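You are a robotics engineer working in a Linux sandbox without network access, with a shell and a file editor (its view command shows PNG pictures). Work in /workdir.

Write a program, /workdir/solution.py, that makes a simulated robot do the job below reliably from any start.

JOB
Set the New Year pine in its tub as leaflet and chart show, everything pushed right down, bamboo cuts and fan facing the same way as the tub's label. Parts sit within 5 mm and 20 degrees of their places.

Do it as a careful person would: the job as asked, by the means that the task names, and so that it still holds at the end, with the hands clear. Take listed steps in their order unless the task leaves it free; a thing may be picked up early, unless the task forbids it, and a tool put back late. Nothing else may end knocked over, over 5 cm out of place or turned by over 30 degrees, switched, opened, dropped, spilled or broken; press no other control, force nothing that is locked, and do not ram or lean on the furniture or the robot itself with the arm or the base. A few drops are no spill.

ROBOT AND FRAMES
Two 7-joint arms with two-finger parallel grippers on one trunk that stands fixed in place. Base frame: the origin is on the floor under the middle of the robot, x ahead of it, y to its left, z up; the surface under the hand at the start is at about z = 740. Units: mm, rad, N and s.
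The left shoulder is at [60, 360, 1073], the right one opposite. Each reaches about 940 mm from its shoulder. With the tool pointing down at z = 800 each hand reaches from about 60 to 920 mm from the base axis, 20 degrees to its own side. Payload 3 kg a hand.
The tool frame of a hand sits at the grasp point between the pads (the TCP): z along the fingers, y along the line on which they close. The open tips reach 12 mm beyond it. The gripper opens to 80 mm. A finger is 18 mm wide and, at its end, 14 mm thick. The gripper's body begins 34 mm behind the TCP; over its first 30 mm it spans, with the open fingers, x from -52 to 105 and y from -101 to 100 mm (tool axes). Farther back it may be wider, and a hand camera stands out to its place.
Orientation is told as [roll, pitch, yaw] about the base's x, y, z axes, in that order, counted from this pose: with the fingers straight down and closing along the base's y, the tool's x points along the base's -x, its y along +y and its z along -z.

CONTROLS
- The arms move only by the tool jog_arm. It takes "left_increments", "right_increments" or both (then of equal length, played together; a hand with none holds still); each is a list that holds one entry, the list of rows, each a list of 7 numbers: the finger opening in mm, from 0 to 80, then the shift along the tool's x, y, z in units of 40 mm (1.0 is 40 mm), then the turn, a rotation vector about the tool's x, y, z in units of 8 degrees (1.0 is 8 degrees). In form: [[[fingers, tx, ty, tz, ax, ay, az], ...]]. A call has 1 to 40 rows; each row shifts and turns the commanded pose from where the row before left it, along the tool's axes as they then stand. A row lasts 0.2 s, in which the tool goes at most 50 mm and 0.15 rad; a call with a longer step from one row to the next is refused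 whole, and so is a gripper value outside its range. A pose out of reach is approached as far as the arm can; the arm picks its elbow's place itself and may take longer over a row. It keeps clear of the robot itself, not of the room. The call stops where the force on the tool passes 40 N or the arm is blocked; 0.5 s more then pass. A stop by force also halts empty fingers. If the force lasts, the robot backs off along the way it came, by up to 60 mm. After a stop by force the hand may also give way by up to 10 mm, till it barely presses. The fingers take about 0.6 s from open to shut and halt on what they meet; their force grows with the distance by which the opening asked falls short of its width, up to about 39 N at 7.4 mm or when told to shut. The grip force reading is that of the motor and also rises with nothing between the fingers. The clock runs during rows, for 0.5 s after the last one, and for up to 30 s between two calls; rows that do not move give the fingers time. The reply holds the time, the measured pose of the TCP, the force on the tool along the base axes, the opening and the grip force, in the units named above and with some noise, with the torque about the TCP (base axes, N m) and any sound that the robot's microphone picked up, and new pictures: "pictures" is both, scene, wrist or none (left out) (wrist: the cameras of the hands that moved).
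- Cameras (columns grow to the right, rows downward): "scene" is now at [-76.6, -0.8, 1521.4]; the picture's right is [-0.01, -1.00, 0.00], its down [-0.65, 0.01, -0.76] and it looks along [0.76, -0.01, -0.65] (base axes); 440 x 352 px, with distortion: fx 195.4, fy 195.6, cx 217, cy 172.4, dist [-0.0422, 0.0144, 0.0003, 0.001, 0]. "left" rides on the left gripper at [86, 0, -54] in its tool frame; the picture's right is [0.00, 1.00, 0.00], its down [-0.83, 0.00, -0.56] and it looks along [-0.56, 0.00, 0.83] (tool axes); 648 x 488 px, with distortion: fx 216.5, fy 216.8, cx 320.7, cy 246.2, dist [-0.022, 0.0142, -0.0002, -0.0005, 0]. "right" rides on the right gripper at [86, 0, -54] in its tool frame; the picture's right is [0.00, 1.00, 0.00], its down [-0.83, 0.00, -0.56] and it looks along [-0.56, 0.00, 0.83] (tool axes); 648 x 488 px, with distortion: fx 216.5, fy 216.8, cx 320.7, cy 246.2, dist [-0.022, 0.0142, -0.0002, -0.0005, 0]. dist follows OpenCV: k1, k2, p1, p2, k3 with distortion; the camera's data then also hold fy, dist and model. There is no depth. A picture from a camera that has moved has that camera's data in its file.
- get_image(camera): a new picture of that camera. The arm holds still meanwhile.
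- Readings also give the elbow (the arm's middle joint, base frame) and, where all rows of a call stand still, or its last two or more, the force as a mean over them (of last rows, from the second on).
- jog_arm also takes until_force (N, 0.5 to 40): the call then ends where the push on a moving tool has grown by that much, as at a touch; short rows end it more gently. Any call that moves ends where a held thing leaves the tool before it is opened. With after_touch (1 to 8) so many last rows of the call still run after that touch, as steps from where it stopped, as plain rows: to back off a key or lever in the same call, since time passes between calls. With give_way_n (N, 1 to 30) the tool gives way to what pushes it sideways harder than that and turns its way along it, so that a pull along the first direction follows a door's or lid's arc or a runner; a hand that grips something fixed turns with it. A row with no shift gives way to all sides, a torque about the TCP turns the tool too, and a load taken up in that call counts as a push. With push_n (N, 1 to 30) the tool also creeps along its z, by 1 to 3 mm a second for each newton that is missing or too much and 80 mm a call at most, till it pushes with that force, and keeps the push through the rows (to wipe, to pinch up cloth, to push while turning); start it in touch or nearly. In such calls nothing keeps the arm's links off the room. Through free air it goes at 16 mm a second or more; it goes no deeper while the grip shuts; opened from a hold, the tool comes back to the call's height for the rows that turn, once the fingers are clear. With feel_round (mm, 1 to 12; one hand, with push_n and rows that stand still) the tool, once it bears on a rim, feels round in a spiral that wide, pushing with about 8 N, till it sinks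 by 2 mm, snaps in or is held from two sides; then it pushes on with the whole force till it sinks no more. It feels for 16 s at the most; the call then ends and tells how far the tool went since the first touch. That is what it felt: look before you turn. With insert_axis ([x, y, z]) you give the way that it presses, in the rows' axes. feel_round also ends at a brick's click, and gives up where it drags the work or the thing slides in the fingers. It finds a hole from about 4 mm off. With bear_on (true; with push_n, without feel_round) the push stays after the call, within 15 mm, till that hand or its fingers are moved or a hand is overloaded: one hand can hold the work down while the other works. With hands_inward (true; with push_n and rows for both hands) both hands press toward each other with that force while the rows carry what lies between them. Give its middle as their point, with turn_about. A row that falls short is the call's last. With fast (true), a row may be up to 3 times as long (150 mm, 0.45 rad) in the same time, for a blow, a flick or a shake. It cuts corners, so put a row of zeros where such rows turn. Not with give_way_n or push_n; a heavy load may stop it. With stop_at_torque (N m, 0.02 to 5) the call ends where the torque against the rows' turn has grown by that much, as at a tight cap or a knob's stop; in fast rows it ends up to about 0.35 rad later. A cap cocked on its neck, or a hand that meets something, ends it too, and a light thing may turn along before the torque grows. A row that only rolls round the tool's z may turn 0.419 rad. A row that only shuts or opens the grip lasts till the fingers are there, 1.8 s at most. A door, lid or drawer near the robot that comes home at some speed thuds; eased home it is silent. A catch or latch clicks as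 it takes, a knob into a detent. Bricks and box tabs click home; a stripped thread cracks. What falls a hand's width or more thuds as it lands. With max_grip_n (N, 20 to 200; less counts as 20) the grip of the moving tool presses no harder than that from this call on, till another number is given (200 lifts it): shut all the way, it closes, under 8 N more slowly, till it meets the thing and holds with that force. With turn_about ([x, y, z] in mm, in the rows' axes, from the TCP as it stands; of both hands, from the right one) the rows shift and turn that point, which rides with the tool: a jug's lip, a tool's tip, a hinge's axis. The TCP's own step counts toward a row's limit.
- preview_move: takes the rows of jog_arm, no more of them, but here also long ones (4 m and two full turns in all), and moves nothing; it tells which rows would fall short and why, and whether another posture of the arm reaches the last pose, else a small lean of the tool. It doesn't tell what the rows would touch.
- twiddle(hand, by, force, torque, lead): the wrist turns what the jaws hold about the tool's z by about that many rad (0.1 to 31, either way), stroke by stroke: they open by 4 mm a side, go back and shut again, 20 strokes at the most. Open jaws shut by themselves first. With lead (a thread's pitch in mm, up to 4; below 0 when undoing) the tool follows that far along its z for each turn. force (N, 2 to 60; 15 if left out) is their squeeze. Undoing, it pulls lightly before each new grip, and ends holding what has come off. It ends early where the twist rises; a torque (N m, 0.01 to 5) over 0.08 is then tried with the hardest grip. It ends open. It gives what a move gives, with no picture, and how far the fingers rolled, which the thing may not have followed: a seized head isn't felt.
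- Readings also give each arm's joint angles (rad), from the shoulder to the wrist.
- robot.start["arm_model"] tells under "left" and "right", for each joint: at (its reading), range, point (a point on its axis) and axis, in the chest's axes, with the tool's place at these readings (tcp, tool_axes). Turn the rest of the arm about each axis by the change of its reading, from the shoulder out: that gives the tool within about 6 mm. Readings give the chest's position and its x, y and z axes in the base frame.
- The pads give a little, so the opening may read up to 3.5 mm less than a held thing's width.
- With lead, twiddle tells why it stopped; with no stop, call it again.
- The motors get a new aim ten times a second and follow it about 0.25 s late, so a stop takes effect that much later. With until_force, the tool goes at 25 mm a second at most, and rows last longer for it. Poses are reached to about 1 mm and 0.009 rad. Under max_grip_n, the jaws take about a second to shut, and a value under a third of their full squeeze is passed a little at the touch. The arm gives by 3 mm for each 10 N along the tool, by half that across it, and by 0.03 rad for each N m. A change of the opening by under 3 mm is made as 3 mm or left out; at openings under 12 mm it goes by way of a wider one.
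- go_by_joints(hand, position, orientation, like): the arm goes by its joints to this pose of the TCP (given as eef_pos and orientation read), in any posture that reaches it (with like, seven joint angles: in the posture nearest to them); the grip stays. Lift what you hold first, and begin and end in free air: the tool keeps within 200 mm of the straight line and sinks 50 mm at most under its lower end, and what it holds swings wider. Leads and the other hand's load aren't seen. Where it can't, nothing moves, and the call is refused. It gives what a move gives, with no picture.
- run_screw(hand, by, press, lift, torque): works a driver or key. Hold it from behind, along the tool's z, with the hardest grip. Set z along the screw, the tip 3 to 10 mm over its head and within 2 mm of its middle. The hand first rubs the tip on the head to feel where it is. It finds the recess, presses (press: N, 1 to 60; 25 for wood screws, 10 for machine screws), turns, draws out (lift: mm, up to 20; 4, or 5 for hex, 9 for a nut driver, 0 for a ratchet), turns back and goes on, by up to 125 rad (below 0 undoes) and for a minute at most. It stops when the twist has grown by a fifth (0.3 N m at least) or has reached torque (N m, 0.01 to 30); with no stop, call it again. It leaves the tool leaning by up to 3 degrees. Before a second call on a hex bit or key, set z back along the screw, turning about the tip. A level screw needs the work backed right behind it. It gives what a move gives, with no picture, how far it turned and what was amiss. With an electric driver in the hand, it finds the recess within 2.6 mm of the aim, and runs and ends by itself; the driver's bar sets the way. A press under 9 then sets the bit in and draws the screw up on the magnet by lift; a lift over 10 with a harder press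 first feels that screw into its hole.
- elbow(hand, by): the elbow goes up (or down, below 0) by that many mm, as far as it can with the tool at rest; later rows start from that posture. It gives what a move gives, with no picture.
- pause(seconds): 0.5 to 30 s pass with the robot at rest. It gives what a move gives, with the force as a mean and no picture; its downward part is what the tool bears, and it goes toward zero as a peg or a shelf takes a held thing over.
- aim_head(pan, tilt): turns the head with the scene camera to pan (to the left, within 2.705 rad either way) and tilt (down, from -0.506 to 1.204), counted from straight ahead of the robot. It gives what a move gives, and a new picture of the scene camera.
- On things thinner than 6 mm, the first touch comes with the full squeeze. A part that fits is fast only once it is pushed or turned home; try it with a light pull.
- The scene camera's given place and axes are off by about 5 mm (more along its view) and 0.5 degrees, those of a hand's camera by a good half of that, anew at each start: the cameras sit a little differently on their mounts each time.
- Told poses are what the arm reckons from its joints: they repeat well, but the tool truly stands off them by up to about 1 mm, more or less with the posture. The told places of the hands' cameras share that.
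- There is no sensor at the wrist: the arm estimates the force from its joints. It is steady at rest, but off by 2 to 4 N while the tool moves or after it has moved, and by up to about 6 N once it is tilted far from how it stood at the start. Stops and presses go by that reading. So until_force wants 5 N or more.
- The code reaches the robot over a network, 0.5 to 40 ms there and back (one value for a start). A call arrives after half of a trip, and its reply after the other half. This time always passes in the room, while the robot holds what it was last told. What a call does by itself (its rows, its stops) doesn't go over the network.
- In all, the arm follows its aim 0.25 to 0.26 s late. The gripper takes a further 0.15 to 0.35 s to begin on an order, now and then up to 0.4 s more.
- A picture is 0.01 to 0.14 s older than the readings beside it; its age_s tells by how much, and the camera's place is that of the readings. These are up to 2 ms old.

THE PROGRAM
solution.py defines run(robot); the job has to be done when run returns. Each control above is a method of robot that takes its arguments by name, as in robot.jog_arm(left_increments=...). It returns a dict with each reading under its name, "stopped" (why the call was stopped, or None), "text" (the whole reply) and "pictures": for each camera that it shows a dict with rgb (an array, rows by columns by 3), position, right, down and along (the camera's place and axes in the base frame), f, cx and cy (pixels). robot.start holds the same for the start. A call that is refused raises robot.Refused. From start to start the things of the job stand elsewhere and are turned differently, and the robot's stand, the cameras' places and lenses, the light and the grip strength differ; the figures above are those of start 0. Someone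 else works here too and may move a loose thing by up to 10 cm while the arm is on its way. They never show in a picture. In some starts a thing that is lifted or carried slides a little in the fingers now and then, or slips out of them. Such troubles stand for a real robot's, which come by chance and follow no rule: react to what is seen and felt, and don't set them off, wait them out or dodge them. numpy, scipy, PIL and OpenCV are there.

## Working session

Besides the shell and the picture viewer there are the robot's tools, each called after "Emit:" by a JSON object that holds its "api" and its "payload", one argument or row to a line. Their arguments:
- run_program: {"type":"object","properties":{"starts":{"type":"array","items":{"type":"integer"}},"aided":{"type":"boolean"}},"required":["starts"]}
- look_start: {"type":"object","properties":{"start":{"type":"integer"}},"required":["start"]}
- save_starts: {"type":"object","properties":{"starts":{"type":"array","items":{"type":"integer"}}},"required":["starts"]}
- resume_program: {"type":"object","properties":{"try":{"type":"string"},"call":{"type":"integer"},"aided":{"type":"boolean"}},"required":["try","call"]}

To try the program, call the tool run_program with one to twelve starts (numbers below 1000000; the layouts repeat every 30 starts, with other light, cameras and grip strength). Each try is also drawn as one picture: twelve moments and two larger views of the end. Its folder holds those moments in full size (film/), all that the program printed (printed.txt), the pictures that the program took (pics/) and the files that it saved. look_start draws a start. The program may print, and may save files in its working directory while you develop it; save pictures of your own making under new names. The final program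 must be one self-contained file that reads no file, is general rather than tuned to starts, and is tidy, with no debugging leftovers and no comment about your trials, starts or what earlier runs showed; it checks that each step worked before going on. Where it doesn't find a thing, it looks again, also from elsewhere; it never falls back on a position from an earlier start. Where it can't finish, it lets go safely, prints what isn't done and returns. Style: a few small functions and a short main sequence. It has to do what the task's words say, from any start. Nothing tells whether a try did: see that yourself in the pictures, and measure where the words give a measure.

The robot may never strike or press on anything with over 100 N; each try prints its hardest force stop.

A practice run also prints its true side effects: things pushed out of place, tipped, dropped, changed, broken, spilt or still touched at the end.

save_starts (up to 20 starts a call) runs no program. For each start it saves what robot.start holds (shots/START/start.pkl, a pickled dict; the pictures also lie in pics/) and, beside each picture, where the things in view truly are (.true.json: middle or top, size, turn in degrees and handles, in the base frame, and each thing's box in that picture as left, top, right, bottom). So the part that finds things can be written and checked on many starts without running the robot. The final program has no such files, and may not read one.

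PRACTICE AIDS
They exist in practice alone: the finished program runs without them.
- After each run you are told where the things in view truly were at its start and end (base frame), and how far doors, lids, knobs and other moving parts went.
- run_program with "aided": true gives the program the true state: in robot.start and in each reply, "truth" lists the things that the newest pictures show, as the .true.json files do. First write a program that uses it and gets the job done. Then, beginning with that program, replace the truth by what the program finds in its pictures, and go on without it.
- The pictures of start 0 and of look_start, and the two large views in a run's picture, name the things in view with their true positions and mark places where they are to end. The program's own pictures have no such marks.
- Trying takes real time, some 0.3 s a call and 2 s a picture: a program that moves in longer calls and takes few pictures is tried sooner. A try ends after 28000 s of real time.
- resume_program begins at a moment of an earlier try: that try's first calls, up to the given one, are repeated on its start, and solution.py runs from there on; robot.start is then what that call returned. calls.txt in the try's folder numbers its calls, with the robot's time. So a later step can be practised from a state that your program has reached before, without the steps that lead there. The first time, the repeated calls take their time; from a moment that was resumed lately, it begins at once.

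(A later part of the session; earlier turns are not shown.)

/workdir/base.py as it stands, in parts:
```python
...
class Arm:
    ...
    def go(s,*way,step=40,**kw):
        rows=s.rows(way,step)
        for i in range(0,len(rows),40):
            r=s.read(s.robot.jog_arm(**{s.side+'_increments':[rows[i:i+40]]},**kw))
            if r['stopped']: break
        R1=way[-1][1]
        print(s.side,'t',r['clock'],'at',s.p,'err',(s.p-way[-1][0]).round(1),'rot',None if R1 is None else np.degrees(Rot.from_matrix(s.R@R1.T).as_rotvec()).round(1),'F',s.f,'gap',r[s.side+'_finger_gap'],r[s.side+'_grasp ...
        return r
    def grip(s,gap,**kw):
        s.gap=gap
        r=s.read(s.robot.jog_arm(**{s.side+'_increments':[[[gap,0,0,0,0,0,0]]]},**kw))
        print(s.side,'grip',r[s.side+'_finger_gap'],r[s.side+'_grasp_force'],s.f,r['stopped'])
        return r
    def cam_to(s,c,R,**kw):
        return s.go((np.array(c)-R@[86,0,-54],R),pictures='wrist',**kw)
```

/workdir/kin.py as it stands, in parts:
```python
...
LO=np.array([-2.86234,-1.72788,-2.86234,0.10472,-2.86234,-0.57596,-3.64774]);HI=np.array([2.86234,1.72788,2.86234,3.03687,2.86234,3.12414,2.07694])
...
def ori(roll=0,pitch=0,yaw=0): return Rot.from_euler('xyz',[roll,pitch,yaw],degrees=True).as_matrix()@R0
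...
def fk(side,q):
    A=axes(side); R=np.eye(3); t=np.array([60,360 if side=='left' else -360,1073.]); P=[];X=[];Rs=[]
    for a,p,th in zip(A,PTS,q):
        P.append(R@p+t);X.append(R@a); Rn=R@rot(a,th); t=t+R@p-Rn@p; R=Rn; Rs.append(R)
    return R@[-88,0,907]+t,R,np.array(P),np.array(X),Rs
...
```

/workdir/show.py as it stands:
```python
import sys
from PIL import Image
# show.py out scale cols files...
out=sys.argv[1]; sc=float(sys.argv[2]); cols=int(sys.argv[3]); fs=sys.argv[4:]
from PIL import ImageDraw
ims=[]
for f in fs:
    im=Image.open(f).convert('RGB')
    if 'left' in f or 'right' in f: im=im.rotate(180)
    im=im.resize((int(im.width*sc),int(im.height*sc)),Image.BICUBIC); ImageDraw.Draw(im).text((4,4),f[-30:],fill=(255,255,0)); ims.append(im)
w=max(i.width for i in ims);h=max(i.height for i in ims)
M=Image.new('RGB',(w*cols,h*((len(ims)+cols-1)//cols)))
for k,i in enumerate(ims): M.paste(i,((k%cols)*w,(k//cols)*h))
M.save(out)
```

```bash
cd /workdir; cat >> kin.py <<'E'
def tool(yaw,dip,flip=False):
    R=ori(0,dip-90,yaw)
    return R@np.diag([-1.,-1,1]) if flip else R
def Ry(t):
    c,s,o,z=np.cos(t),np.sin(t),np.ones_like(t),np.zeros_like(t); return np.stack([np.stack([c,z,s],-1),np.stack([z,o,z],-1),np.stack([-s,z,c],-1)],-2)
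def Rz(t):
    c,s,o,z=np.cos(t),np.sin(t),np.ones_like(t),np.zeros_like(t); return np.stack([np.stack([c,-s,z],-1),np.stack([s,c,z],-1),np.stack([z,z,o],-1)],-2)
def wrap(a): return (a+np.pi)%(2*np.pi)-np.pi
def allik(side,p,R,n=116,margin=0.05):
    s=-1 if side=='left' else 1
    S=np.array([60,-360*s,1073.]); q7=np.linspace(LO[6],HI[6],n)
    R6=R@Rz(-s*q7); W=np.array(p)-207*R[:,2]+88*R6[:,:,0]; v=W-S; d=np.linalg.norm(v,axis=1)
    a,b=np.hypot(82.5,316),np.hypot(82.5,384); out=[]
    with np.errstate(invalid='ignore'):
        q4=np.arctan2(82.5,316)+np.arctan2(82.5,384)+np.arccos((d*d-a*a-b*b)/(2*a*b))
        v4=Ry(-q4)@np.array([82.5,0,316])+[-82.5,0,384]
        v6=np.einsum('nij,ni->nj',R6,v)
        for sg in (1,-1):
            q6=wrap(np.arctan2(-v6[:,0],v6[:,2])+sg*np.arccos(v4[:,2]/np.hypot(v6[:,0],v6[:,2])))
            R5=R6@Ry(-q6); v5=np.einsum('nij,ni->nj',R5,v)
            t5=wrap(np.arctan2(v4[:,1],v4[:,0])-np.arctan2(v5[:,1],v5[:,0]))
            R3=R5@Rz(-t5)@Ry(-q4)
            q2=np.arccos(R3[:,2,2]); t1=np.arctan2(R3[:,1,2],R3[:,0,2]); t3=np.arctan2(R3[:,2,1],-R3[:,2,0])
            out.append(np.stack([s*t1,q2,s*t3,q4,s*t5,q6,q7],1))
            out.append(np.stack([s*wrap(t1+np.pi),-q2,s*wrap(t3+np.pi),q4,s*t5,q6,q7],1))
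    Q=np.vstack(out); return Q[((Q>LO+margin)&(Q<HI-margin)).all(1)]
E
cat > t1.py <<'E'
from kin import *
np.set_printoptions(precision=2,suppress=True,linewidth=200)
for side,p,yaw,dip in [('right',[770,-360,900],0,20),('right',[770,-360,900],25,20),('right',[770,-360,900],-25,20),('right',[630,-220,870],0,25),('left',[770,360,930],0,20),('left',[780,0,1000],0,20),('left',[780,0,1000],-35,20)]:
    print(side,p,yaw,dip)
    Q=allik(side,p,tool(yaw,dip),n=40); Q=Q[(Q[:,1]>0)]
    for q in Q[::2]:
        t,R,P,_,_=fk(side,q); assert np.abs(t-p).max()<0.1
        if P[3,2]>950: print('   ',q,P[3].round(),P[5].round())
E
python3 t1.py | tail -n +5
```

```text
    [-0.6   0.68  0.6   1.85  2.3   0.46 -2.91] [ 294. -463. 1276.] [ 612. -412. 1051.]
    [ 0.02  0.57 -0.09  1.92  2.35  0.71 -2.62] [ 299. -362. 1295.] [ 599. -391. 1043.]
    [ 0.66  0.75 -0.79  1.97  2.48  0.96 -2.33] [ 299. -249. 1265.] [ 585. -375. 1028.]
    [ 0.97  1.1  -1.15  2.01  2.66  1.16 -2.03] [ 291. -158. 1186.] [ 573. -365. 1008.]
    [-1.2   1.62  1.28  1.7  -2.54  0.11  0.9 ] [ 247. -625. 1034.] [ 606. -513.  920.]
    [-1.16  1.52  1.24  1.66 -2.73  0.05  1.2 ] [ 258. -619. 1063.] [ 618. -521.  941.]
    [-1.12  1.55  1.4   2.03  0.38 -0.49 -1.89] [ 270. -610. 1064.] [ 567. -362.  996.]
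    [-1.11  1.45  1.29  2.05  0.16 -0.47 -1.59] [ 273. -607. 1088.] [ 557. -362.  973.]
    [-1.08  1.36  1.19  2.06 -0.06 -0.47 -1.3 ] [ 277. -601. 1108.] [ 551. -369.  949.]
    [-1.03  1.27  1.08  2.04 -0.28 -0.48 -1.01] [ 284. -591. 1128.] [ 548. -382.  927.]
    [-0.96  1.19  0.95  2.01 -0.49 -0.51 -0.71] [ 293. -577. 1148.] [ 549. -400.  908.]
right [770, -360, 900] -25 20
    [ 0.37  0.6  -0.34  1.88 -2.31  0.57 -3.5 ] [ 297. -298. 1289.] [ 606. -318. 1048.]
    [ 0.78  0.8  -0.82  1.82 -2.31  0.35 -3.21] [ 290. -216. 1254.] [ 618. -296. 1053.]
    [ 0.95  0.99 -1.04  1.76 -2.39  0.2  -2.91] [ 285. -169. 1212.] [ 629. -272. 1051.]
    [ 1.02  1.13 -1.15  1.7  -2.54  0.11 -2.62] [ 282. -144. 1176.] [ 636. -249. 1043.]
    [ 1.05  1.24 -1.19  1.66 -2.72  0.05 -2.33] [ 279. -129. 1148.] [ 639. -228. 1028.]
    [ 1.17  1.53 -1.25  1.67  2.7   0.06 -1.15] [ 257. -100. 1059.] [ 617. -200.  937.]
    [ 1.21  1.64 -1.29  1.71  2.51  0.12 -0.86] [ 245.  -95. 1028.] [ 604. -209.  917.]
    [ 0.97  1.2  -0.97  2.02  0.46 -0.51  0.76] [ 291. -141. 1145.] [ 548. -323.  911.]
    [ 1.04  1.29 -1.09  2.05  0.25 -0.48  1.05] [ 283. -127. 1125.] [ 548. -341.  930.]
    [ 1.08  1.38 -1.21  2.06  0.03 -0.47  1.34] [ 276. -118. 1105.] [ 551. -353.  952.]
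    [ 1.11  1.47 -1.31  2.05 -0.19 -0.47  1.64] [ 272. -112. 1084.] [ 558. -358.  976.]
    [ 1.13  1.57 -1.41  2.03 -0.41 -0.5   1.93] [ 269. -110. 1060.] [ 568. -357. 1000.]
right [630, -220, 870] 0 25
    [-0.15  0.39  0.42  2.33 -2.72  0.75 -3.5 ] [ 252. -355. 1337.] [ 477. -251. 1032.]
    [ 0.64  0.38 -0.34  2.3  -2.75  0.64 -3.21] [ 229. -268. 1337.] [ 480. -226. 1037.]
    [ 1.13  0.53 -0.8   2.27 -2.81  0.55 -2.91] [ 204. -196. 1316.] [ 479. -200. 1035.]
left [770, 360, 930] 0 20
left [780, 0, 1000] 0 20
    [ 1.25  1.46 -1.62  1.21 -1.73 -0.44 -3.06] [ 237.   88. 1113.] [ 615.   -7. 1153.]
    [ 1.22  1.35 -1.44  1.11 -2.18 -0.36 -2.77] [ 242.   96. 1133.] [ 613.  -32. 1148.]
    [ 1.19  1.3  -1.31  1.03 -2.56 -0.34 -2.47] [ 248.  101. 1136.] [ 609.  -55. 1136.]
    [ 1.14  1.21 -0.95  1.01  2.76 -0.34 -1.74] [ 252.  104. 1140.] [ 591.  -87. 1085.]
    [ 1.12  1.17 -0.82  1.07  2.38 -0.34 -1.45] [ 250.  104. 1146.] [ 582.  -87. 1061.]
    [ 1.09  1.11 -0.68  1.16  2.   -0.37 -1.15] [ 250.  108. 1156.] [ 573.  -80. 1037.]
    [-0.45  1.55  1.54  1.69 -2.77  1.25  1.49] [ 380.  424. 1077.] [ 583.   88. 1064.]
    [-0.36  1.12  1.22  1.65 -2.48  1.05  1.78] [ 365.  392. 1185.] [ 592.   86. 1088.]
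    [ 1.35  1.25 -1.05  1.51  1.31 -0.12 -0.12] [ 200.   71. 1133.] [556. -11. 989.]
    [ 1.32  1.18 -1.01  1.59  0.95 -0.18  0.17] [ 204.   77. 1151.] [556.  15. 989.]
    [ 1.33  1.17 -1.04  1.65  0.64 -0.2   0.46] [ 203.   79. 1159.] [559.  39. 997.]
    [ 1.33  1.16 -1.09  1.69  0.35 -0.2   0.76] [ 202.   80. 1164.] [ 564.   60. 1011.]
    [ 1.34  1.16 -1.15  1.71  0.06 -0.2   1.05] [ 202.   81. 1167.] [ 570.   76. 1030.]
    [ 1.34  1.17 -1.21  1.71 -0.23 -0.2   1.34] [ 204.   83. 1169.] [ 579.   86. 1052.]
    [ 1.34  1.18 -1.26  1.67 -0.52 -0.2   1.64] [ 206.   85. 1171.] [ 587.   88. 1076.]
    [ 1.32  1.17 -1.29  1.62 -0.82 -0.19  1.93] [ 210.   88. 1174.] [ 596.   82. 1100.]
left [780, 0, 1000] -35 20
    [ 0.18  0.72  0.38  1.38  2.78  0.13 -3.06] [ 317.  283. 1260.] [ 641.   89. 1153.]
    [ 0.38  0.68  0.13  1.42  2.64  0.19 -2.77] [ 299.  252. 1268.] [ 625.   69. 1148.]
    [ 0.66  0.67 -0.21  1.47  2.54  0.27 -2.47] [ 276.  213. 1269.] [ 609.   53. 1136.]
    [ 0.99  0.76 -0.62  1.52  2.5   0.39 -2.18] [ 247.  165. 1257.] [ 593.   43. 1118.]
    [ 1.25  0.95 -1.    1.58  2.53  0.54 -1.89] [ 215.  112. 1219.] [ 580.   38. 1096.]
    [ 1.41  1.25 -1.3   1.63  2.6   0.7  -1.59] [ 188.   70. 1153.] [ 571.   39. 1073.]
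    [ 1.47  1.59 -1.53  1.67  2.72  0.84 -1.3 ] [ 173.   54. 1065.] [ 565.   47. 1049.]
    [-0.52  1.42  1.36  1.51 -2.51  0.36  1.2 ] [ 373.  447. 1103.] [ 659.  185. 1041.]
    [-0.45  1.22  1.18  1.46 -2.56  0.25  1.49] [ 370.  424. 1153.] [ 669.  185. 1064.]
    [-0.36  1.08  1.03  1.41 -2.67  0.17  1.78] [ 364.  397. 1186.] [ 675.  178. 1088.]
    [-0.15  0.97  0.87  1.71  0.19 -0.52 -0.86] [ 357.  340. 1208.] [ 566.   68. 1017.]
    [-0.05  0.89  0.68  1.71  0.02 -0.51 -0.57] [ 349.  323. 1221.] [ 573.   88. 1001.]
    [ 0.06  0.84  0.47  1.71 -0.15 -0.52 -0.27] [ 341.  304. 1230.] [583. 109. 991.]
```

```bash
cd /workdir; cat >> base.py <<'E'
def tool(yaw,dip): return ori(0,dip-90,yaw)
def truth(r,name):
    return [(t['centre'],t['yaw'],t['tilt'],t['foot_top_z']) for t in r.get('truth',[]) if name in t['name']]
E
cat base.py > solution.py; cat >> solution.py <<'E'
def probe(A,xy,zs,R,op=56):
    A.gap=op
    A.go((np.array([*xy,zs[0]])-R[:,2]*60,R))
    for z in zs:
        A.go(([*xy,z],R),step=15)
        print('  z',z,end=' ')
        A.grip(0,max_grip_n=20,pictures='wrist')
        A.grip(op)
    A.go((A.p-R[:,2]*50,R))
def run(robot):
    L=Arm(robot,'left');A=Arm(robot,'right')
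    R=tool(25,25)
    A.go(([680,-400,1050],tool(25,45)),([680,-400,1000],R))
    probe(A,(770,-359),[950,940,920,890,860,848],R)
    A.go(([680,-400,1000],R))
    R=tool(5,35)
    A.go(([680,-300,1000],R))
    probe(A,(770,-280),[928,915,900],R)
    R=tool(25,35)
    A.go(([600,-260,1000],R))
    probe(A,(630,-220),[908,895,880,865],R)
    R=tool(25,50)
    A.go(([600,-260,1000],R),([600,-330,950],R))
    probe(A,(630,-320),[842,834,826,818],R,70)
    A.go(([550,-330,1000],R))
E
```

```text
(no output)
```

Emit:
{"api": "run_program", "payload": {
  "starts": [2],
  "aided": true
}}

```text
start 2: the program ran to its end; ended at 90 s after 65 calls; force stops 0; side effects: none; picture: runs/006_start2/film.png
truly, at the start (base frame, mm): straw tub middle [755.0, -22.0, 790.0], turned -121.0 degrees; tall bamboo middle [770.0, 360.0, 898.0], turned -90.0 degrees; medium bamboo middle [770.0, 200.0, 873.0], turned -90.0 degrees; short bamboo middle [770.0, 280.0, 850.0], turned -90.0 degrees; pine sprig middle [772.0, -199.0, 851.0], turned -90.0 degrees; pine sprig middle [770.0, -358.0, 851.0], turned -90.0 degrees; gold fan middle [629.0, 220.0, 815.0], turned -90.0 degrees; plum blossom sprig middle [770.0, -280.0, 839.0], turned -90.0 degrees; red berry sprig middle [630.0, -220.0, 829.0], turned -90.0 degrees; purple rosette middle [630.0, -320.0, 796.0], turned -90.0 degrees
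truly, at the end (base frame, mm): straw tub middle [755.0, -22.0, 790.0], turned -121.0 degrees; tall bamboo middle [770.0, 360.0, 898.0], turned -90.0 degrees; medium bamboo middle [770.0, 200.0, 873.0], turned -90.0 degrees; short bamboo middle [770.0, 280.0, 850.0], turned -90.0 degrees; pine sprig middle [772.0, -199.0, 851.0], turned -90.0 degrees; pine sprig middle [774.0, -356.0, 850.0], turned -95.0 degrees; gold fan middle [629.0, 220.0, 815.0], turned -90.0 degrees; plum blossom sprig middle [770.0, -281.0, 840.0], turned -90.0 degrees; red berry sprig middle [630.0, -220.0, 829.0], turned -91.0 degrees; purple rosette middle [630.0, -320.0, 797.0], turned -90.0 degrees
ht grip 31.9 20.9 [ 1.6 -1.5  1. ] None
right grip 55.9 0.1 [ 1.6 -1.5  0.9] None
right t 60.1 at [ 630.  -220.2  879.7] err [ 0.  -0.2 -0.3] rot [0.2 0.  0. ] F [2.9 0.1 1.7] gap 55.9 0.0 q [ 0.874  0.408 -0.616  2.257  2.615  0.506 -2.553] None
  z 880 right grip 34.6 20.9 [ 1.4 -1.   0.6] None
right grip 55.6 0.0 [ 1.3 -1.2  0.6] None
right t 63.7 at [ 630.2 -219.8  864.9] err [ 0.2  0.2 -0.1] rot [0.2 0.  0. ] F [ 2.2 -1.4  0.7] gap 55.6 0.0 q [ 0.871  0.449 -0.613  2.251  2.639  0.539 -2.56 ] None
  z 865 right grip 35.7 20.6 [ 1.9 -1.  -0.4] None
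right grip 55.6 0.1 [ 2.  -1.  -0.5] None
right t 67.9 at [ 592.7 -236.8  893.1] err [-0.4  0.4 -0.6] rot [-0.2 -0.1 -0. ] F [ 2.  -0.6  1.5] gap 55.6 0.0 q [ 0.911  0.276 -0.665  2.386  2.634  0.497 -2.648] None
right t 69.8 at [ 600.  -330.6  950.6] err [ 0.  -0.6  0.6] rot [ 0.4 -0.1  0.1] F [ 0.4 -0.7  0. ] gap 55.6 0.2 q [ 0.728  0.099 -0.599  2.405  1.693  0.244 -1.894] None
right t 71.2 at [ 595.4 -336.   888. ] err [0.4 0.3 0. ] rot [-0.3  0.  -0.1] F [1.8 1.  0.8] gap 69.5 0.1 q [ 0.698  0.269 -0.595  2.368  1.997  0.346 -2.171] None
right t 72.5 at [ 629.9 -320.2  841.8] err [-0.1 -0.2 -0.2] rot [ 0.3  0.1 -0. ] F [ 1.1 -2.8 -0.7] gap 69.5 0.0 q [ 0.67   0.478 -0.56   2.229  2.096  0.428 -2.18 ] None
  z 842 right grip 46.6 16.9 [ 2.  -0.9  0.7] None
right grip 69.7 0.0 [ 1.9 -0.8  0.7] None
right t 76.7 at [ 630.3 -320.2  834.3] err [ 0.3 -0.2  0.3] rot [-0.2  0.1 -0. ] F [ 1.4 -1.7  1.1] gap 69.7 0.0 q [ 0.672  0.501 -0.559  2.22   2.121  0.429 -2.201] None
  z 834 right grip 46.8 20.7 [ 0.5 -1.4  1. ] None
right grip 69.9 0.0 [ 0.5 -1.7  1. ] None
right t 80.6 at [ 630.3 -319.3  826.6] err [0.3 0.7 0.6] rot [0.2 0.1 0.4] F [ 1.2 -1.1  0.6] gap 69.9 0.1 q [ 0.665  0.52  -0.557  2.215  2.133  0.456 -2.213] None
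  z 826 right grip 47.0 17.8 [ 1.8 -1.1  0.2] None
right grip 70.1 0.1 [ 1.8 -1.   0.4] None
right t 84.7 at [ 630.1 -319.9  817.7] err [ 0.1  0.1 -0.3] rot [-0.3  0.   0. ] F [ 1.8 -0.4  0.8] gap 70.1 0.0 q [ 0.668  0.545 -0.557  2.206  2.169  0.457 -2.238] None
  z 818 right grip 45.8 20.6 [ 1.9 -0.4  0.8] None
right grip 69.7 0.1 [ 1.9 -0.4  0.9] None
right t 89.0 at [ 600.2 -334.   855.2] err [-0.9 -0.6 -0.9] rot [ 0.3 -0.2  0.1] F [ 0.5 -0.2  0.8] gap 69.7 0.0 q [ 0.684  0.374 -0.592  2.334  2.107  0.421 -2.248] None
right t 90.3 at [ 550.6 -328.7  999.6] err [ 0.6  1.3 -0.4] rot [-0.3  0.3  0. ] F [ 1.5  0.3 -0.4] gap 69.7 0.1 q [ 0.688 -0.204 -0.511  2.627  1.258  0.082 -1.515] None
```

```bash
cd /workdir; grep -E "^  z|err" runs/006_start2/printed.txt | cut -c1-190 | head -34;  P=runs/006_start2/pics; python3 show.py v.png 0.7 4 $(ls $P/*right.png | tail -n +2 | sed -n '1p;3p;5p;6p;7p;9p;10p;13p;14p;15p;16p;17p')
```

```text
right t 2.9 at [ 679.7 -399.5 1000.2] err [-0.3  0.5  0.2] rot [ 0.1 -0.  -0.1] F [ 2.  -1.8  0.3] gap 80.0 0.0 q [-0.056  0.159 -0.066  2.232  2.091  0.593 -2.421] None
right t 4.3 at [ 720.3 -382.4  975.3] err [-0.4 -0.4 -0.1] rot [ 0.1  0.  -0. ] F [ 2.4 -0.2  1. ] gap 56.1 0.0 q [-0.03   0.304 -0.052  2.093  2.15   0.572 -2.45 ] None
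right t 5.8 at [ 770.6 -358.6  949.8] err [ 0.6  0.4 -0.2] rot [ 0.1  0.1 -0. ] F [ 1.5 -1.   1.4] gap 56.1 0.1 q [ 0.009  0.471 -0.042  1.902  2.187  0.532 -2.447] None
  z 950 right grip 38.9 17.9 [ 1.5 -0.9  1.6] None
right t 9.5 at [ 769.7 -359.3  940.9] err [-0.3 -0.3  0.9] rot [ 0.1  0.  -0. ] F [ 2.5 -1.1  1.1] gap 55.9 0.1 q [ 0.009  0.485 -0.045  1.902  2.204  0.545 -2.468] None
  z 940 right grip 39.1 16.9 [ 2.4 -0.4  0.2] None
right t 13.4 at [ 770.6 -359.1  919.8] err [ 0.6 -0.1 -0.2] rot [ 0.2 -0.  -0.1] F [ 2.4 -1.1  0.3] gap 56.1 0.2 q [ 0.01   0.527 -0.051  1.892  2.243  0.569 -2.51 ] None
  z 920 right grip 39.1 17.3 [ 2.7 -1.9 -0.2] None
right t 17.4 at [ 769.9 -359.3  891. ] err [-0.1 -0.3  1. ] rot [-0.3 -0.  -0. ] F [ 2.  -0.6  0.7] gap 56.1 0.0 q [ 0.014  0.583 -0.061  1.878  2.288  0.595 -2.567] None
  z 890 right grip 39.1 20.3 [ 2.  -0.5  0.7] None
right t 21.3 at [ 770.3 -358.7  859.9] err [ 0.3  0.3 -0.1] rot [ 0.1 -0.  -0. ] F [2.  0.1 0.8] gap 56.1 0.0 q [ 0.014  0.648 -0.066  1.859  2.328  0.637 -2.608] None
  z 860 right grip 38.9 17.0 [ 2.1 -0.5  0.8] None
right t 24.8 at [ 769.9 -358.5  847.7] err [-0.1  0.5 -0.3] rot [ 0.2 -0.1 -0. ] F [ 2.5 -0.6  0.9] gap 55.9 0.1 q [ 0.014  0.674 -0.07   1.852  2.344  0.653 -2.627] None
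  z 848 right grip 30.9 19.4 [ 0.5 -1.2  0.4] None
right t 29.8 at [ 729.3 -377.3  868.8] err [ 0.8  0.7 -0.4] rot [0.1 0.3 0.2] F [ 3.5 -0.2  0.8] gap 56.1 0.1 q [-0.01   0.541 -0.086  2.018  2.306  0.693 -2.632] None
right t 31.2 at [ 680.2 -399.6 1000.2] err [0.2 0.4 0.2] rot [0.1 0.  0.2] F [ 3.2 -0.9  0.9] gap 56.1 0.1 q [-0.024  0.161 -0.099  2.231  2.084  0.599 -2.412] None
right t 32.9 at [ 679.6 -301.5  999.3] err [-0.4 -1.5 -0.7] rot [ 0.1  0.  -0.2] F [ 0.9 -1.6  0.1] gap 56.1 0.0 q [ 0.679  0.258 -0.545  2.035  2.803  0.079 -2.656] None
right t 33.9 at [ 721.6 -282.7  962.3] err [ 0.6  1.6 -0.1] rot [0.1 0.  0.1] F [ 1.9 -0.2 -0.1] gap 56.1 0.1 q [ 0.754  0.471 -0.604  1.908  2.679  0.129 -2.403] None
right t 36.0 at [ 769.1 -282.   928.2] err [-0.9 -2.   0.2] rot [-0.4 -0.   0.1] F [ 1.7  0.1 -1.2] gap 56.1 0.0 q [ 0.695  0.665 -0.571  1.735  2.569  0.148 -2.222] None
  z 928 right grip 33.8 20.8 [ 1.7  0.1 -1.1] None
right t 39.5 at [ 769.9 -280.5  915.6] err [-0.1 -0.5  0.6] rot [ 0.1 -0.1 -0.1] F [ 1.  -0.1 -0.4] gap 55.9 0.0 q [ 0.702  0.693 -0.581  1.731  2.594  0.173 -2.222] None
  z 915 right grip 34.2 17.5 [ 2.7 -2.3 -0.6] None
right t 43.2 at [ 770.1 -279.2  899.2] err [ 0.1  0.8 -0.8] rot [ 0.2 -0.1 -0. ] F [ 2.1 -0.1 -0.8] gap 56.1 0.1 q [ 0.717  0.731 -0.6    1.728  2.63   0.201 -2.231] None
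  z 900 right grip 34.2 17.2 [ 0.9 -1.9  0.1] None
right t 47.1 at [ 728.6 -282.5  928.4] err [-0.7  0.5  0.4] rot [0.2 0.3 0.1] F [2.9 0.7 1.2] gap 56.3 0.0 q [ 0.794  0.574 -0.653  1.895  2.67   0.197 -2.323] None
right t 48.6 at [ 600.3 -259.5  999.7] err [ 0.3  0.5 -0.3] rot [-0.2 -0.2 -0.3] F [ 3.1 -1.7  0.3] gap 56.3 0.0 q [ 0.915 -0.003 -0.682  2.358  2.374  0.23  -2.506] None
right t 49.6 at [ 585.5 -240.8  943. ] err [ 0.  -0.   0.6] rot [0.2 0.2 0. ] F [ 3.  -1.2  0.5] gap 56.3 0.0 q [ 0.911  0.11  -0.665  2.403  2.564  0.365 -2.642] None
right t 51.1 at [ 629.9 -219.8  907. ] err [-0.1  0.2 -1. ] rot [ 0.2 -0.   0. ] F [ 1.5 -0.8  1.9] gap 56.3 0.1 q [ 0.883  0.337 -0.621  2.26   2.573  0.443 -2.538] None
  z 908 right grip 24.1 17.3 [ 1.3 -1.6  1.9] None
right t 55.4 at [ 630.3 -220.   896.6] err [0.3 0.  1.6] rot [-0.3 -0.1  0.1] F [ 1.5 -1.5  1.1] gap 56.3 0.1 q [ 0.883  0.367 -0.623  2.257  2.595  0.463 -2.553] None
  z 895 right grip 31.9 20.9 [ 1.6 -1.5  1. ] None
right t 60.1 at [ 630.  -220.2  879.7] err [ 0.  -0.2 -0.3] rot [0.2 0.  0. ] F [2.9 0.1 1.7] gap 55.9 0.0 q [ 0.874  0.408 -0.616  2.257  2.615  0.506 -2.553] None
  z 880 right grip 34.6 20.9 [ 1.4 -1.   0.6] None
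right t 63.7 at [ 630.2 -219.8  864.9] err [ 0.2  0.2 -0.1] rot [0.2 0.  0. ] F [ 2.2 -1.4  0.7] gap 55.6 0.0 q [ 0.871  0.449 -0.613  2.251  2.639  0.539 -2.56 ] None
```

View /workdir/v.png

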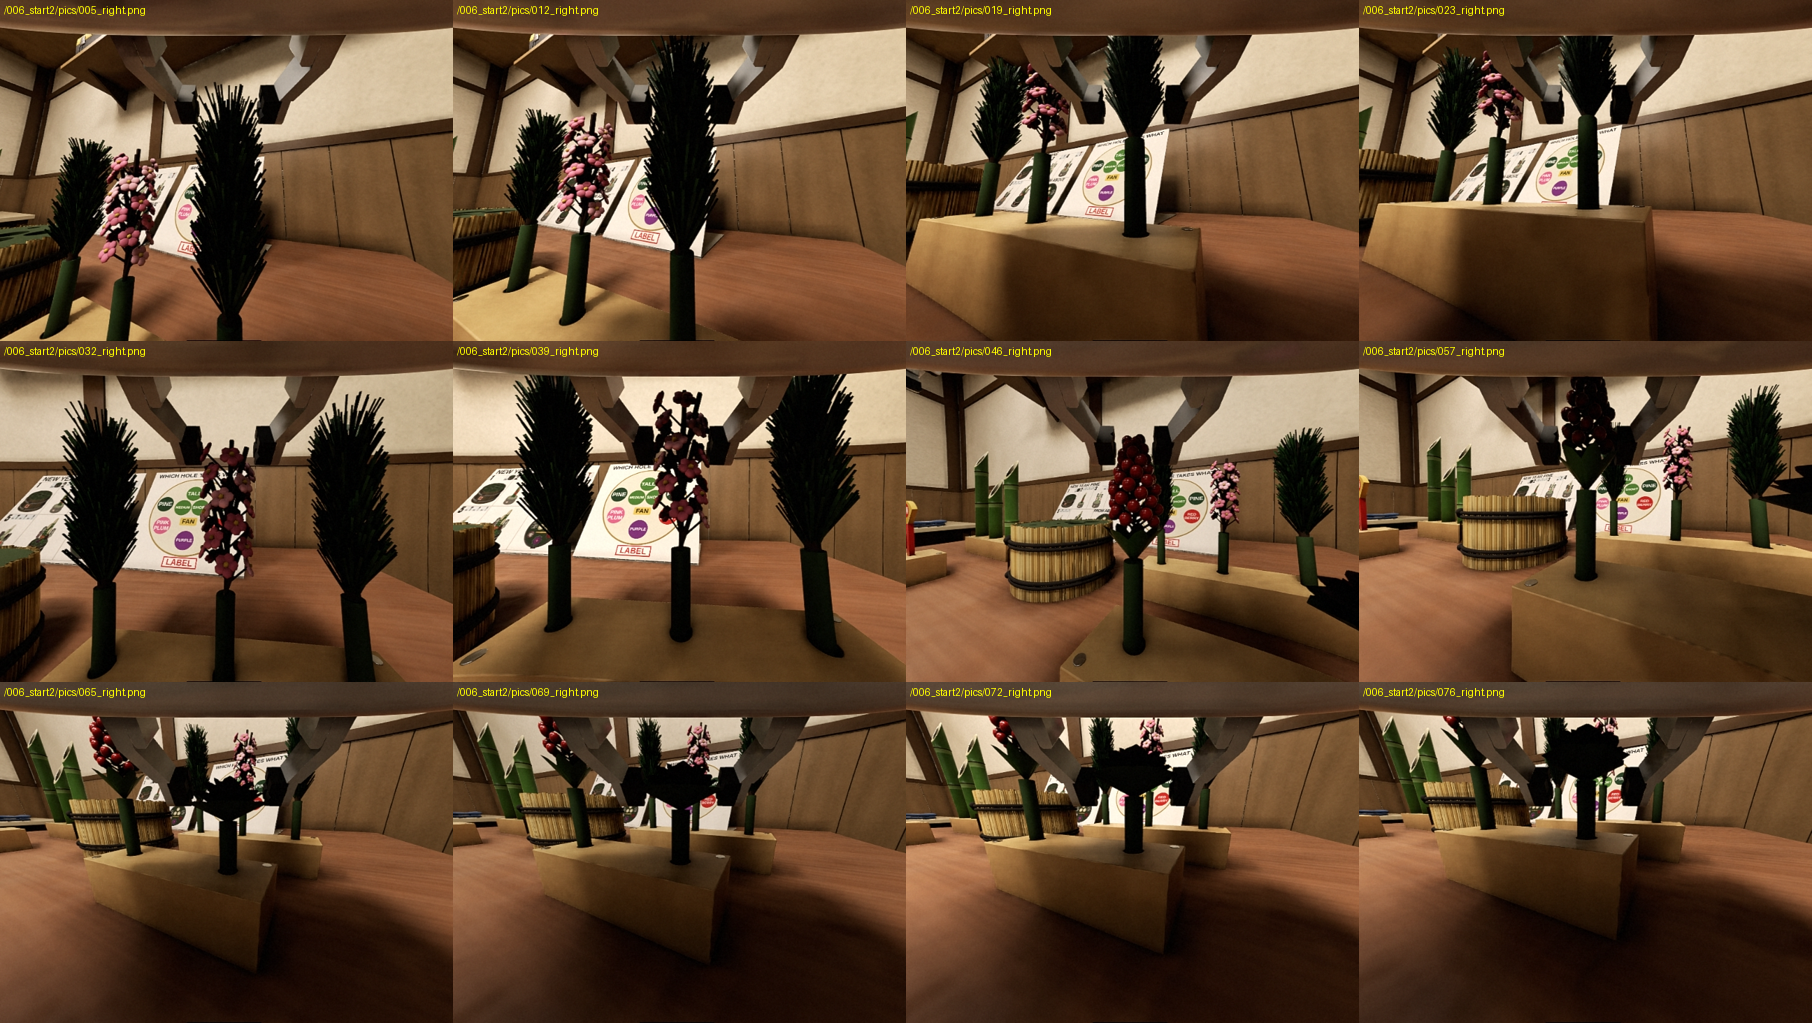

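```bash
cd /workdir
cat >> base.py <<'E'
def hole(tub,u,v):
    (x,y,_),yaw=tub[0],np.radians(tub[1])
    return np.array([x+u*np.cos(yaw)-v*np.sin(yaw),y+u*np.sin(yaw)+v*np.cos(yaw)])
E
cat base.py > solution.py; cat >> solution.py <<'E'
def run(robot):
    L=Arm(robot,'left');A=Arm(robot,'right')
    tub=truth(robot.start,'tub')[0]
    L.go(([520,200,1100],tool(-30,60)))
    R=tool(15,48); A.gap=60
    g=np.array([771,-357.5,930])
    A.go(([680,-380,1050],R),(g-R[:,2]*50,R),(g,R),pictures='wrist')
    A.grip(0,pictures='wrist')
    r=A.go((g+[0,0,120],R),pictures='wrist'); print(truth(r,'pine'))
    r=A.go(([690,-340,1150],R),([690,-100,1150],R),pictures='wrist'); print(truth(r,'pine'))
    h=hole(tub,60,18)+[1,1.5]; z0=930-748+840
    r=A.go(([*h,1150],R),([*h,z0+6],R),pictures='wrist'); print(truth(r,'pine'),h)
    L.cam_to([h[0]-60,h[1]+150,920],tool(-65,45))
    for d in ([0,0],[0,4],[0,3],[0,2],[0,1],[0,-1],[0,-2],[0,-3],[0,-4],[4,0],[3,0],[2,0],[1,0],[-1,0],[-2,0],[-3,0],[-4,0]):
        A.go(([*(h+d),z0+4],R))
        print('TRY',d,end=' ')
        r=A.go(([*(h+d),z0-8],R),step=2,until_force=5)
        A.go(([*(h+d),z0+4],R))
    A.go(([*h,z0+4],R))
    r=robot.get_image(camera='left'); print(truth(r,'pine'))
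    for k in range(1,9):
        print('DOWN',k*10,end=' ')
        r=A.go(([*h,z0-10*k],R),step=3,until_force=15)
        if r['stopped']: break
    r=robot.get_image(camera='left'); print(truth(r,'pine'))
    A.grip(60)
    r=A.go((A.p-R[:,2]*60,R),pictures='wrist'); print(truth(r,'pine'))
E
```

```text
(no output)
```

Emit:
{"api": "run_program", "payload": {
  "starts": [12],
  "aided": true
}}

```text
start 12: the program ran to its end; ended at 81 s after 68 calls; force stops 1, the hardest at 41 N; side effects: none; picture: runs/007_start12/film.png
truly, at the start (base frame, mm): straw tub middle [760.0, -3.0, 790.0], turned -96.0 degrees; tall bamboo middle [770.0, 360.0, 898.0], turned -90.0 degrees; medium bamboo middle [770.0, 200.0, 873.0], turned -90.0 degrees; short bamboo middle [770.0, 280.0, 850.0], turned -90.0 degrees; pine sprig middle [772.0, -199.0, 851.0], turned -90.0 degrees; pine sprig middle [770.0, -358.0, 851.0], turned -90.0 degrees; gold fan middle [629.0, 220.0, 815.0], turned -90.0 degrees; plum blossom sprig middle [770.0, -280.0, 839.0], turned -90.0 degrees; red berry sprig middle [630.0, -220.0, 829.0], turned -90.0 degrees; purple rosette middle [630.0, -320.0, 796.0], turned -90.0 degrees
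truly, at the end (base frame, mm): straw tub middle [760.0, -3.0, 790.0], turned -96.0 degrees; tall bamboo middle [770.0, 360.0, 898.0], turned -90.0 degrees; medium bamboo middle [770.0, 200.0, 873.0], turned -90.0 degrees; short bamboo middle [770.0, 280.0, 850.0], turned -90.0 degrees; pine sprig middle [772.0, -199.0, 851.0], turned -90.0 degrees; pine sprig middle [771.0, -62.0, 893.0], turned -90.0 degrees; gold fan middle [629.0, 220.0, 815.0], turned -90.0 degrees; plum blossom sprig middle [770.0, -280.0, 839.0], turned -90.0 degrees; red berry sprig middle [630.0, -220.0, 829.0], turned -90.0 degrees; purple rosette middle [630.0, -320.0, 796.0], turned -90.0 degrees; new year pine leaflet middle [1064.0, 215.0, 873.0], turned -88.0 degrees; planting chart middle [1027.0, -331.0, 873.0], turned -98.0 degrees
466  0.496 -0.099  1.785 -0.279  0.143  0.398] None
right t 67.7 at [ 768.9  -62.7 1025.1] err [ 0.3  0.4 -0.9] rot [0.2 0.2 0. ] F [ 0.4 -0.4 -1.1] gap 38.3 23.0 q [ 0.468  0.496 -0.101  1.787 -0.279  0.141  0.4  ] None
TRY [-4, 0] right t 69.4 at [ 768.8  -63.7 1013.7] err [ 0.2 -0.6 -0.3] rot [ 0.  -0.2  0. ] F [ 1.5 -0.9 -2. ] gap 38.3 23.1 q [ 0.483  0.511 -0.122  1.796 -0.291  0.11   0.415] None
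right t 70.1 at [ 768.1  -62.9 1023.4] err [-0.5  0.2 -2.6] rot [-0.3  0.1  0.1] F [ 0.3 -0.1 -1.3] gap 38.3 23.2 q [ 0.478  0.496 -0.112  1.789 -0.288  0.141  0.405] None
right t 70.8 at [ 772.7  -63.  1026. ] err [0.1 0.1 0. ] rot [0.2 0.2 0.1] F [ 1.   0.2 -0.7] gap 38.3 22.8 q [ 0.461  0.504 -0.094  1.772 -0.276  0.148  0.391] None
[([772.0, -199.0, 851.0], -90.0, 2, [747.0, 954.0]), ([774.0, -62.0, 946.0], -90.0, 2, [843.0, 1049.0]), ([1064.0, 215.0, 873.0], -88.0, 0, [740.0, 1005.0])]
DOWN 10 right t 72.4 at [ 772.   -63.  1011.5] err [-0.6  0.1 -0.5] rot [-0.1 -0.   0.1] F [-0.5  0.   0.4] gap 38.3 22.2 q [ 0.476  0.524 -0.115  1.78  -0.286  0.117  0.407] None
DOWN 20 right t 73.7 at [ 772.5  -63.9 1006.4] err [-0.1 -0.8  4.4] rot [ 0.3 -0.1  0.3] F [-1.3 -1.7  8.2] gap 38.3 23.3 q [ 0.468  0.532 -0.108  1.782 -0.283  0.101  0.401] None
DOWN 30 right t 75.2 at [ 773.1  -62.7 1000.4] err [0.5 0.4 8.4] rot [ 1.1 -0.2  0.5] F [-2.4 -3.3 18.1] gap 38.4 23.1 q [ 0.454  0.546 -0.093  1.782 -0.278  0.079  0.396] None
DOWN 40 right t 77.2 at [772.6 -62.2 992.1] err [-0.   0.9 10.1] rot [ 1.7 -0.2  0. ] F [-3.2 -6.1 31.8] gap 38.5 22.7 q [ 0.461  0.559 -0.101  1.785 -0.278  0.059  0.415] None
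DOWN 50 right t 78.9 at [771.9 -61.8 986.2] err [-0.7  1.3 14.2] rot [ 1.4 -0.2  0.2] F [-3.  -1.8  0.9] gap 38.6 22.7 q [ 0.466  0.567 -0.106  1.787 -0.281  0.052  0.415] stopped in row 7 (right hand): the force on the tool passed its limit at 41 N (the readings are from after the stop) (hand on the other arm); the commanded pose is now the measured one
[([772.0, -199.0, 851.0], -90.0, 2, [747.0, 954.0]), ([772.0, -62.0, 906.0], -90.0, 1, [803.0, 1009.0]), ([1064.0, 215.0, 873.0], -88.0, 0, [740.0, 1005.0])]
right grip 59.6 0.0 [ 0.   0.1 -1.7] None
right t 81.3 at [ 759.3  -65.1 1000.9] err [ 26.5   7.6 -30.1] rot [ 1.3 -0.1 -0. ] F [1.3 0.3 0.7] gap 59.6 0.1 q [ 0.489  0.51  -0.127  1.841 -0.288  0.059  0.429] None
[([772.0, -199.0, 851.0], -90.0, 2, [747.0, 954.0]), ([771.0, -62.0, 893.0], -90.0, 2, [789.0, 996.0]), ([1064.0, 215.0, 873.0], -88.0, 0, [740.0, 1005.0])]
```

```bash
cd /workdir; head -9 runs/007_start12/printed.txt | cut -c1-260;  grep -E "^TRY" runs/007_start12/printed.txt | cut -c1-150;  P=runs/007_start12/pics; python3 show.py v.png 0.95 3 $(ls $P/*.png | tail -n +4)
```

```text
left t 1.8 at [ 520.1  200.  1100.2] err [0.1 0.  0.2] rot [ 0.  -0.2 -0.1] F [ 1.9 -0.1  0.2] gap 80.0 0.0 q [ 0.297 -0.41   0.035  2.606  0.255  0.438 -0.396] None
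right t 4.7 at [ 771.4 -357.3  929.9] err [ 0.4  0.2 -0.1] rot [0.1 0.  0.1] F [ 1.1  0.  -0.8] gap 60.0 0.1 q [-0.035  0.531  0.145  1.876  1.278  0.066 -1.454] None
right grip 38.3 23.0 [ 0.8 -0.1 -0.6] None
right t 7.7 at [ 771.  -356.3 1049.7] err [ 0.   1.2 -0.3] rot [0.1 0.2 0.1] F [ 1.4  1.8 -2.6] gap 38.3 22.4 q [ 0.161  0.307 -0.122  1.951  0.833  0.239 -0.956] None
[([772.0, -199.0, 851.0], -90.0, 2, [747.0, 954.0]), ([769.0, -357.0, 970.0], -90.0, 1, [867.0, 1073.0])]
right t 10.3 at [ 689.4 -100.  1149.4] err [-0.6  0.  -0.6] rot [-0.3 -0.3 -0.2] F [-0.4 -0.4  0.6] gap 38.3 23.1 q [ 0.377  0.087  0.003  2.04  -0.304  0.295  0.377] None
[([772.0, -199.0, 851.0], -90.0, 2, [747.0, 954.0]), ([688.0, -101.0, 1070.0], -90.0, 1, [967.0, 1172.0])]
right t 12.2 at [ 773.   -62.8 1027.5] err [ 0.4  0.3 -0.5] rot [ 0.1 -0.1 -0. ] F [-0.2  0.  -1.5] gap 38.3 23.1 q [ 0.459  0.503 -0.094  1.77  -0.29   0.148  0.403] None
[([772.0, -199.0, 851.0], -90.0, 2, [747.0, 954.0]), ([772.0, -64.0, 948.0], -90.0, 0, [845.0, 1050.0]), ([1064.0, 215.0, 873.0], -88.0, 0, [740.0, 1005.0])] [772.62968632 -63.05282606]
TRY [0, 0] right t 17.5 at [ 773.   -63.5 1013.4] err [ 0.4 -0.4 -0.6] rot [ 0.  -0.4  0. ] F [ 3.2  0.7 -0.9] gap 38.3 23.2 q [ 0.476  0.524 -0.117  
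TRY [0, 4] right t 21.0 at [ 773.6  -60.  1013.1] err [ 1.  -0.9 -0.9] rot [-0.6  0.1 -0.1] F [ 1.3 -0.4 -2.6] gap 38.3 23.2 q [ 0.483  0.529 -0.12   
TRY [0, 3] right t 23.9 at [ 772.1  -58.7 1022.1] err [-0.5  1.4  8.1] rot [ 0.2 -0.1  0.1] F [-0.2  0.  -1.5] gap 38.3 23.7 q [ 0.471  0.513 -0.103  
TRY [0, 2] right t 27.1 at [ 773.2  -61.4 1014.1] err [ 0.6 -0.3  0.1] rot [-0.2  0.1  0.1] F [ 2.3 -0.8 -3.2] gap 38.3 23.2 q [ 0.473  0.525 -0.11   
TRY [0, 1] right t 30.3 at [ 773.   -62.1 1014. ] err [ 0.4 -0.   0. ] rot [-0.  -0.3  0.1] F [ 0.7 -0.8 -1.1] gap 38.3 22.3 q [ 0.475  0.525 -0.113  
TRY [0, -1] right t 33.6 at [ 772.9  -64.2 1014.1] err [ 0.3 -0.1  0.1] rot [ 0.1 -0.1  0.3] F [-0.1 -0.3 -1.5] gap 38.3 23.0 q [ 0.459  0.52  -0.099 
TRY [0, -2] right t 36.8 at [ 772.7  -64.7 1014.3] err [0.1 0.4 0.3] rot [ 0.3 -0.2  0.4] F [0.4 2.  0. ] gap 38.3 23.0 q [ 0.456  0.52  -0.096  1.78 
TRY [0, -3] right t 39.9 at [ 772.5  -65.7 1014.3] err [-0.1  0.4  0.3] rot [0.5 0.  0.1] F [ 0.9  2.1 -2.3] gap 38.2 22.7 q [ 0.454  0.518 -0.093  1.
TRY [0, -4] right t 43.3 at [ 772.8  -66.1 1014.4] err [0.2 1.  0.4] rot [0.5 0.  0.1] F [ 0.1  2.9 -1.5] gap 38.2 22.9 q [ 0.452  0.518 -0.093  1.784
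TRY [4, 0] right t 46.6 at [ 776.   -63.5 1021.5] err [-0.6 -0.4  7.5] rot [-0.   0.   0.1] F [ 0.3  2.1 -2. ] gap 38.2 23.3 q [ 0.457  0.518 -0.094  
TRY [3, 0] right t 50.0 at [ 775.7  -62.9 1013.6] err [ 0.1  0.2 -0.4] rot [0.  0.5 0.2] F [ 0.8  1.1 -1.9] gap 38.2 22.7 q [ 0.452  0.529 -0.089  1.7
TRY [2, 0] right t 53.4 at [ 774.4  -62.5 1014.1] err [-0.2  0.6  0.1] rot [-0.1  0.1 -0. ] F [ 0.   0.3 -0.5] gap 38.2 22.7 q [ 0.468  0.525 -0.106  
TRY [1, 0] right t 56.7 at [ 773.6  -63.3 1013.3] err [-0.  -0.2 -0.7] rot [-0.1  0.1 -0. ] F [ 0.8 -0.2 -1.4] gap 38.2 22.5 q [ 0.468  0.525 -0.106  
TRY [-1, 0] right t 59.9 at [ 771.6  -63.1 1014.6] err [-0.  -0.   0.6] rot [-0.1 -0.3  0.1] F [ 2.  -0.3 -0.4] gap 38.2 22.8 q [ 0.482  0.518 -0.122 
TRY [-2, 0] right t 63.1 at [ 770.9  -62.9 1014.6] err [0.3 0.2 0.6] rot [-0.3 -0.3 -0. ] F [ 2.  -1.5 -0.9] gap 38.3 23.3 q [ 0.489  0.517 -0.127  1.
TRY [-3, 0] right t 66.2 at [ 770.4  -63.1 1014.1] err [ 0.8 -0.   0.1] rot [-0.3 -0.4 -0. ] F [ 1.2 -1.6 -1.1] gap 38.3 23.3 q [ 0.49   0.517 -0.129 
TRY [-4, 0] right t 69.4 at [ 768.8  -63.7 1013.7] err [ 0.2 -0.6 -0.3] rot [ 0.  -0.2  0. ] F [ 1.5 -0.9 -2. ] gap 38.3 23.1 q [ 0.483  0.511 -0.122 
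```

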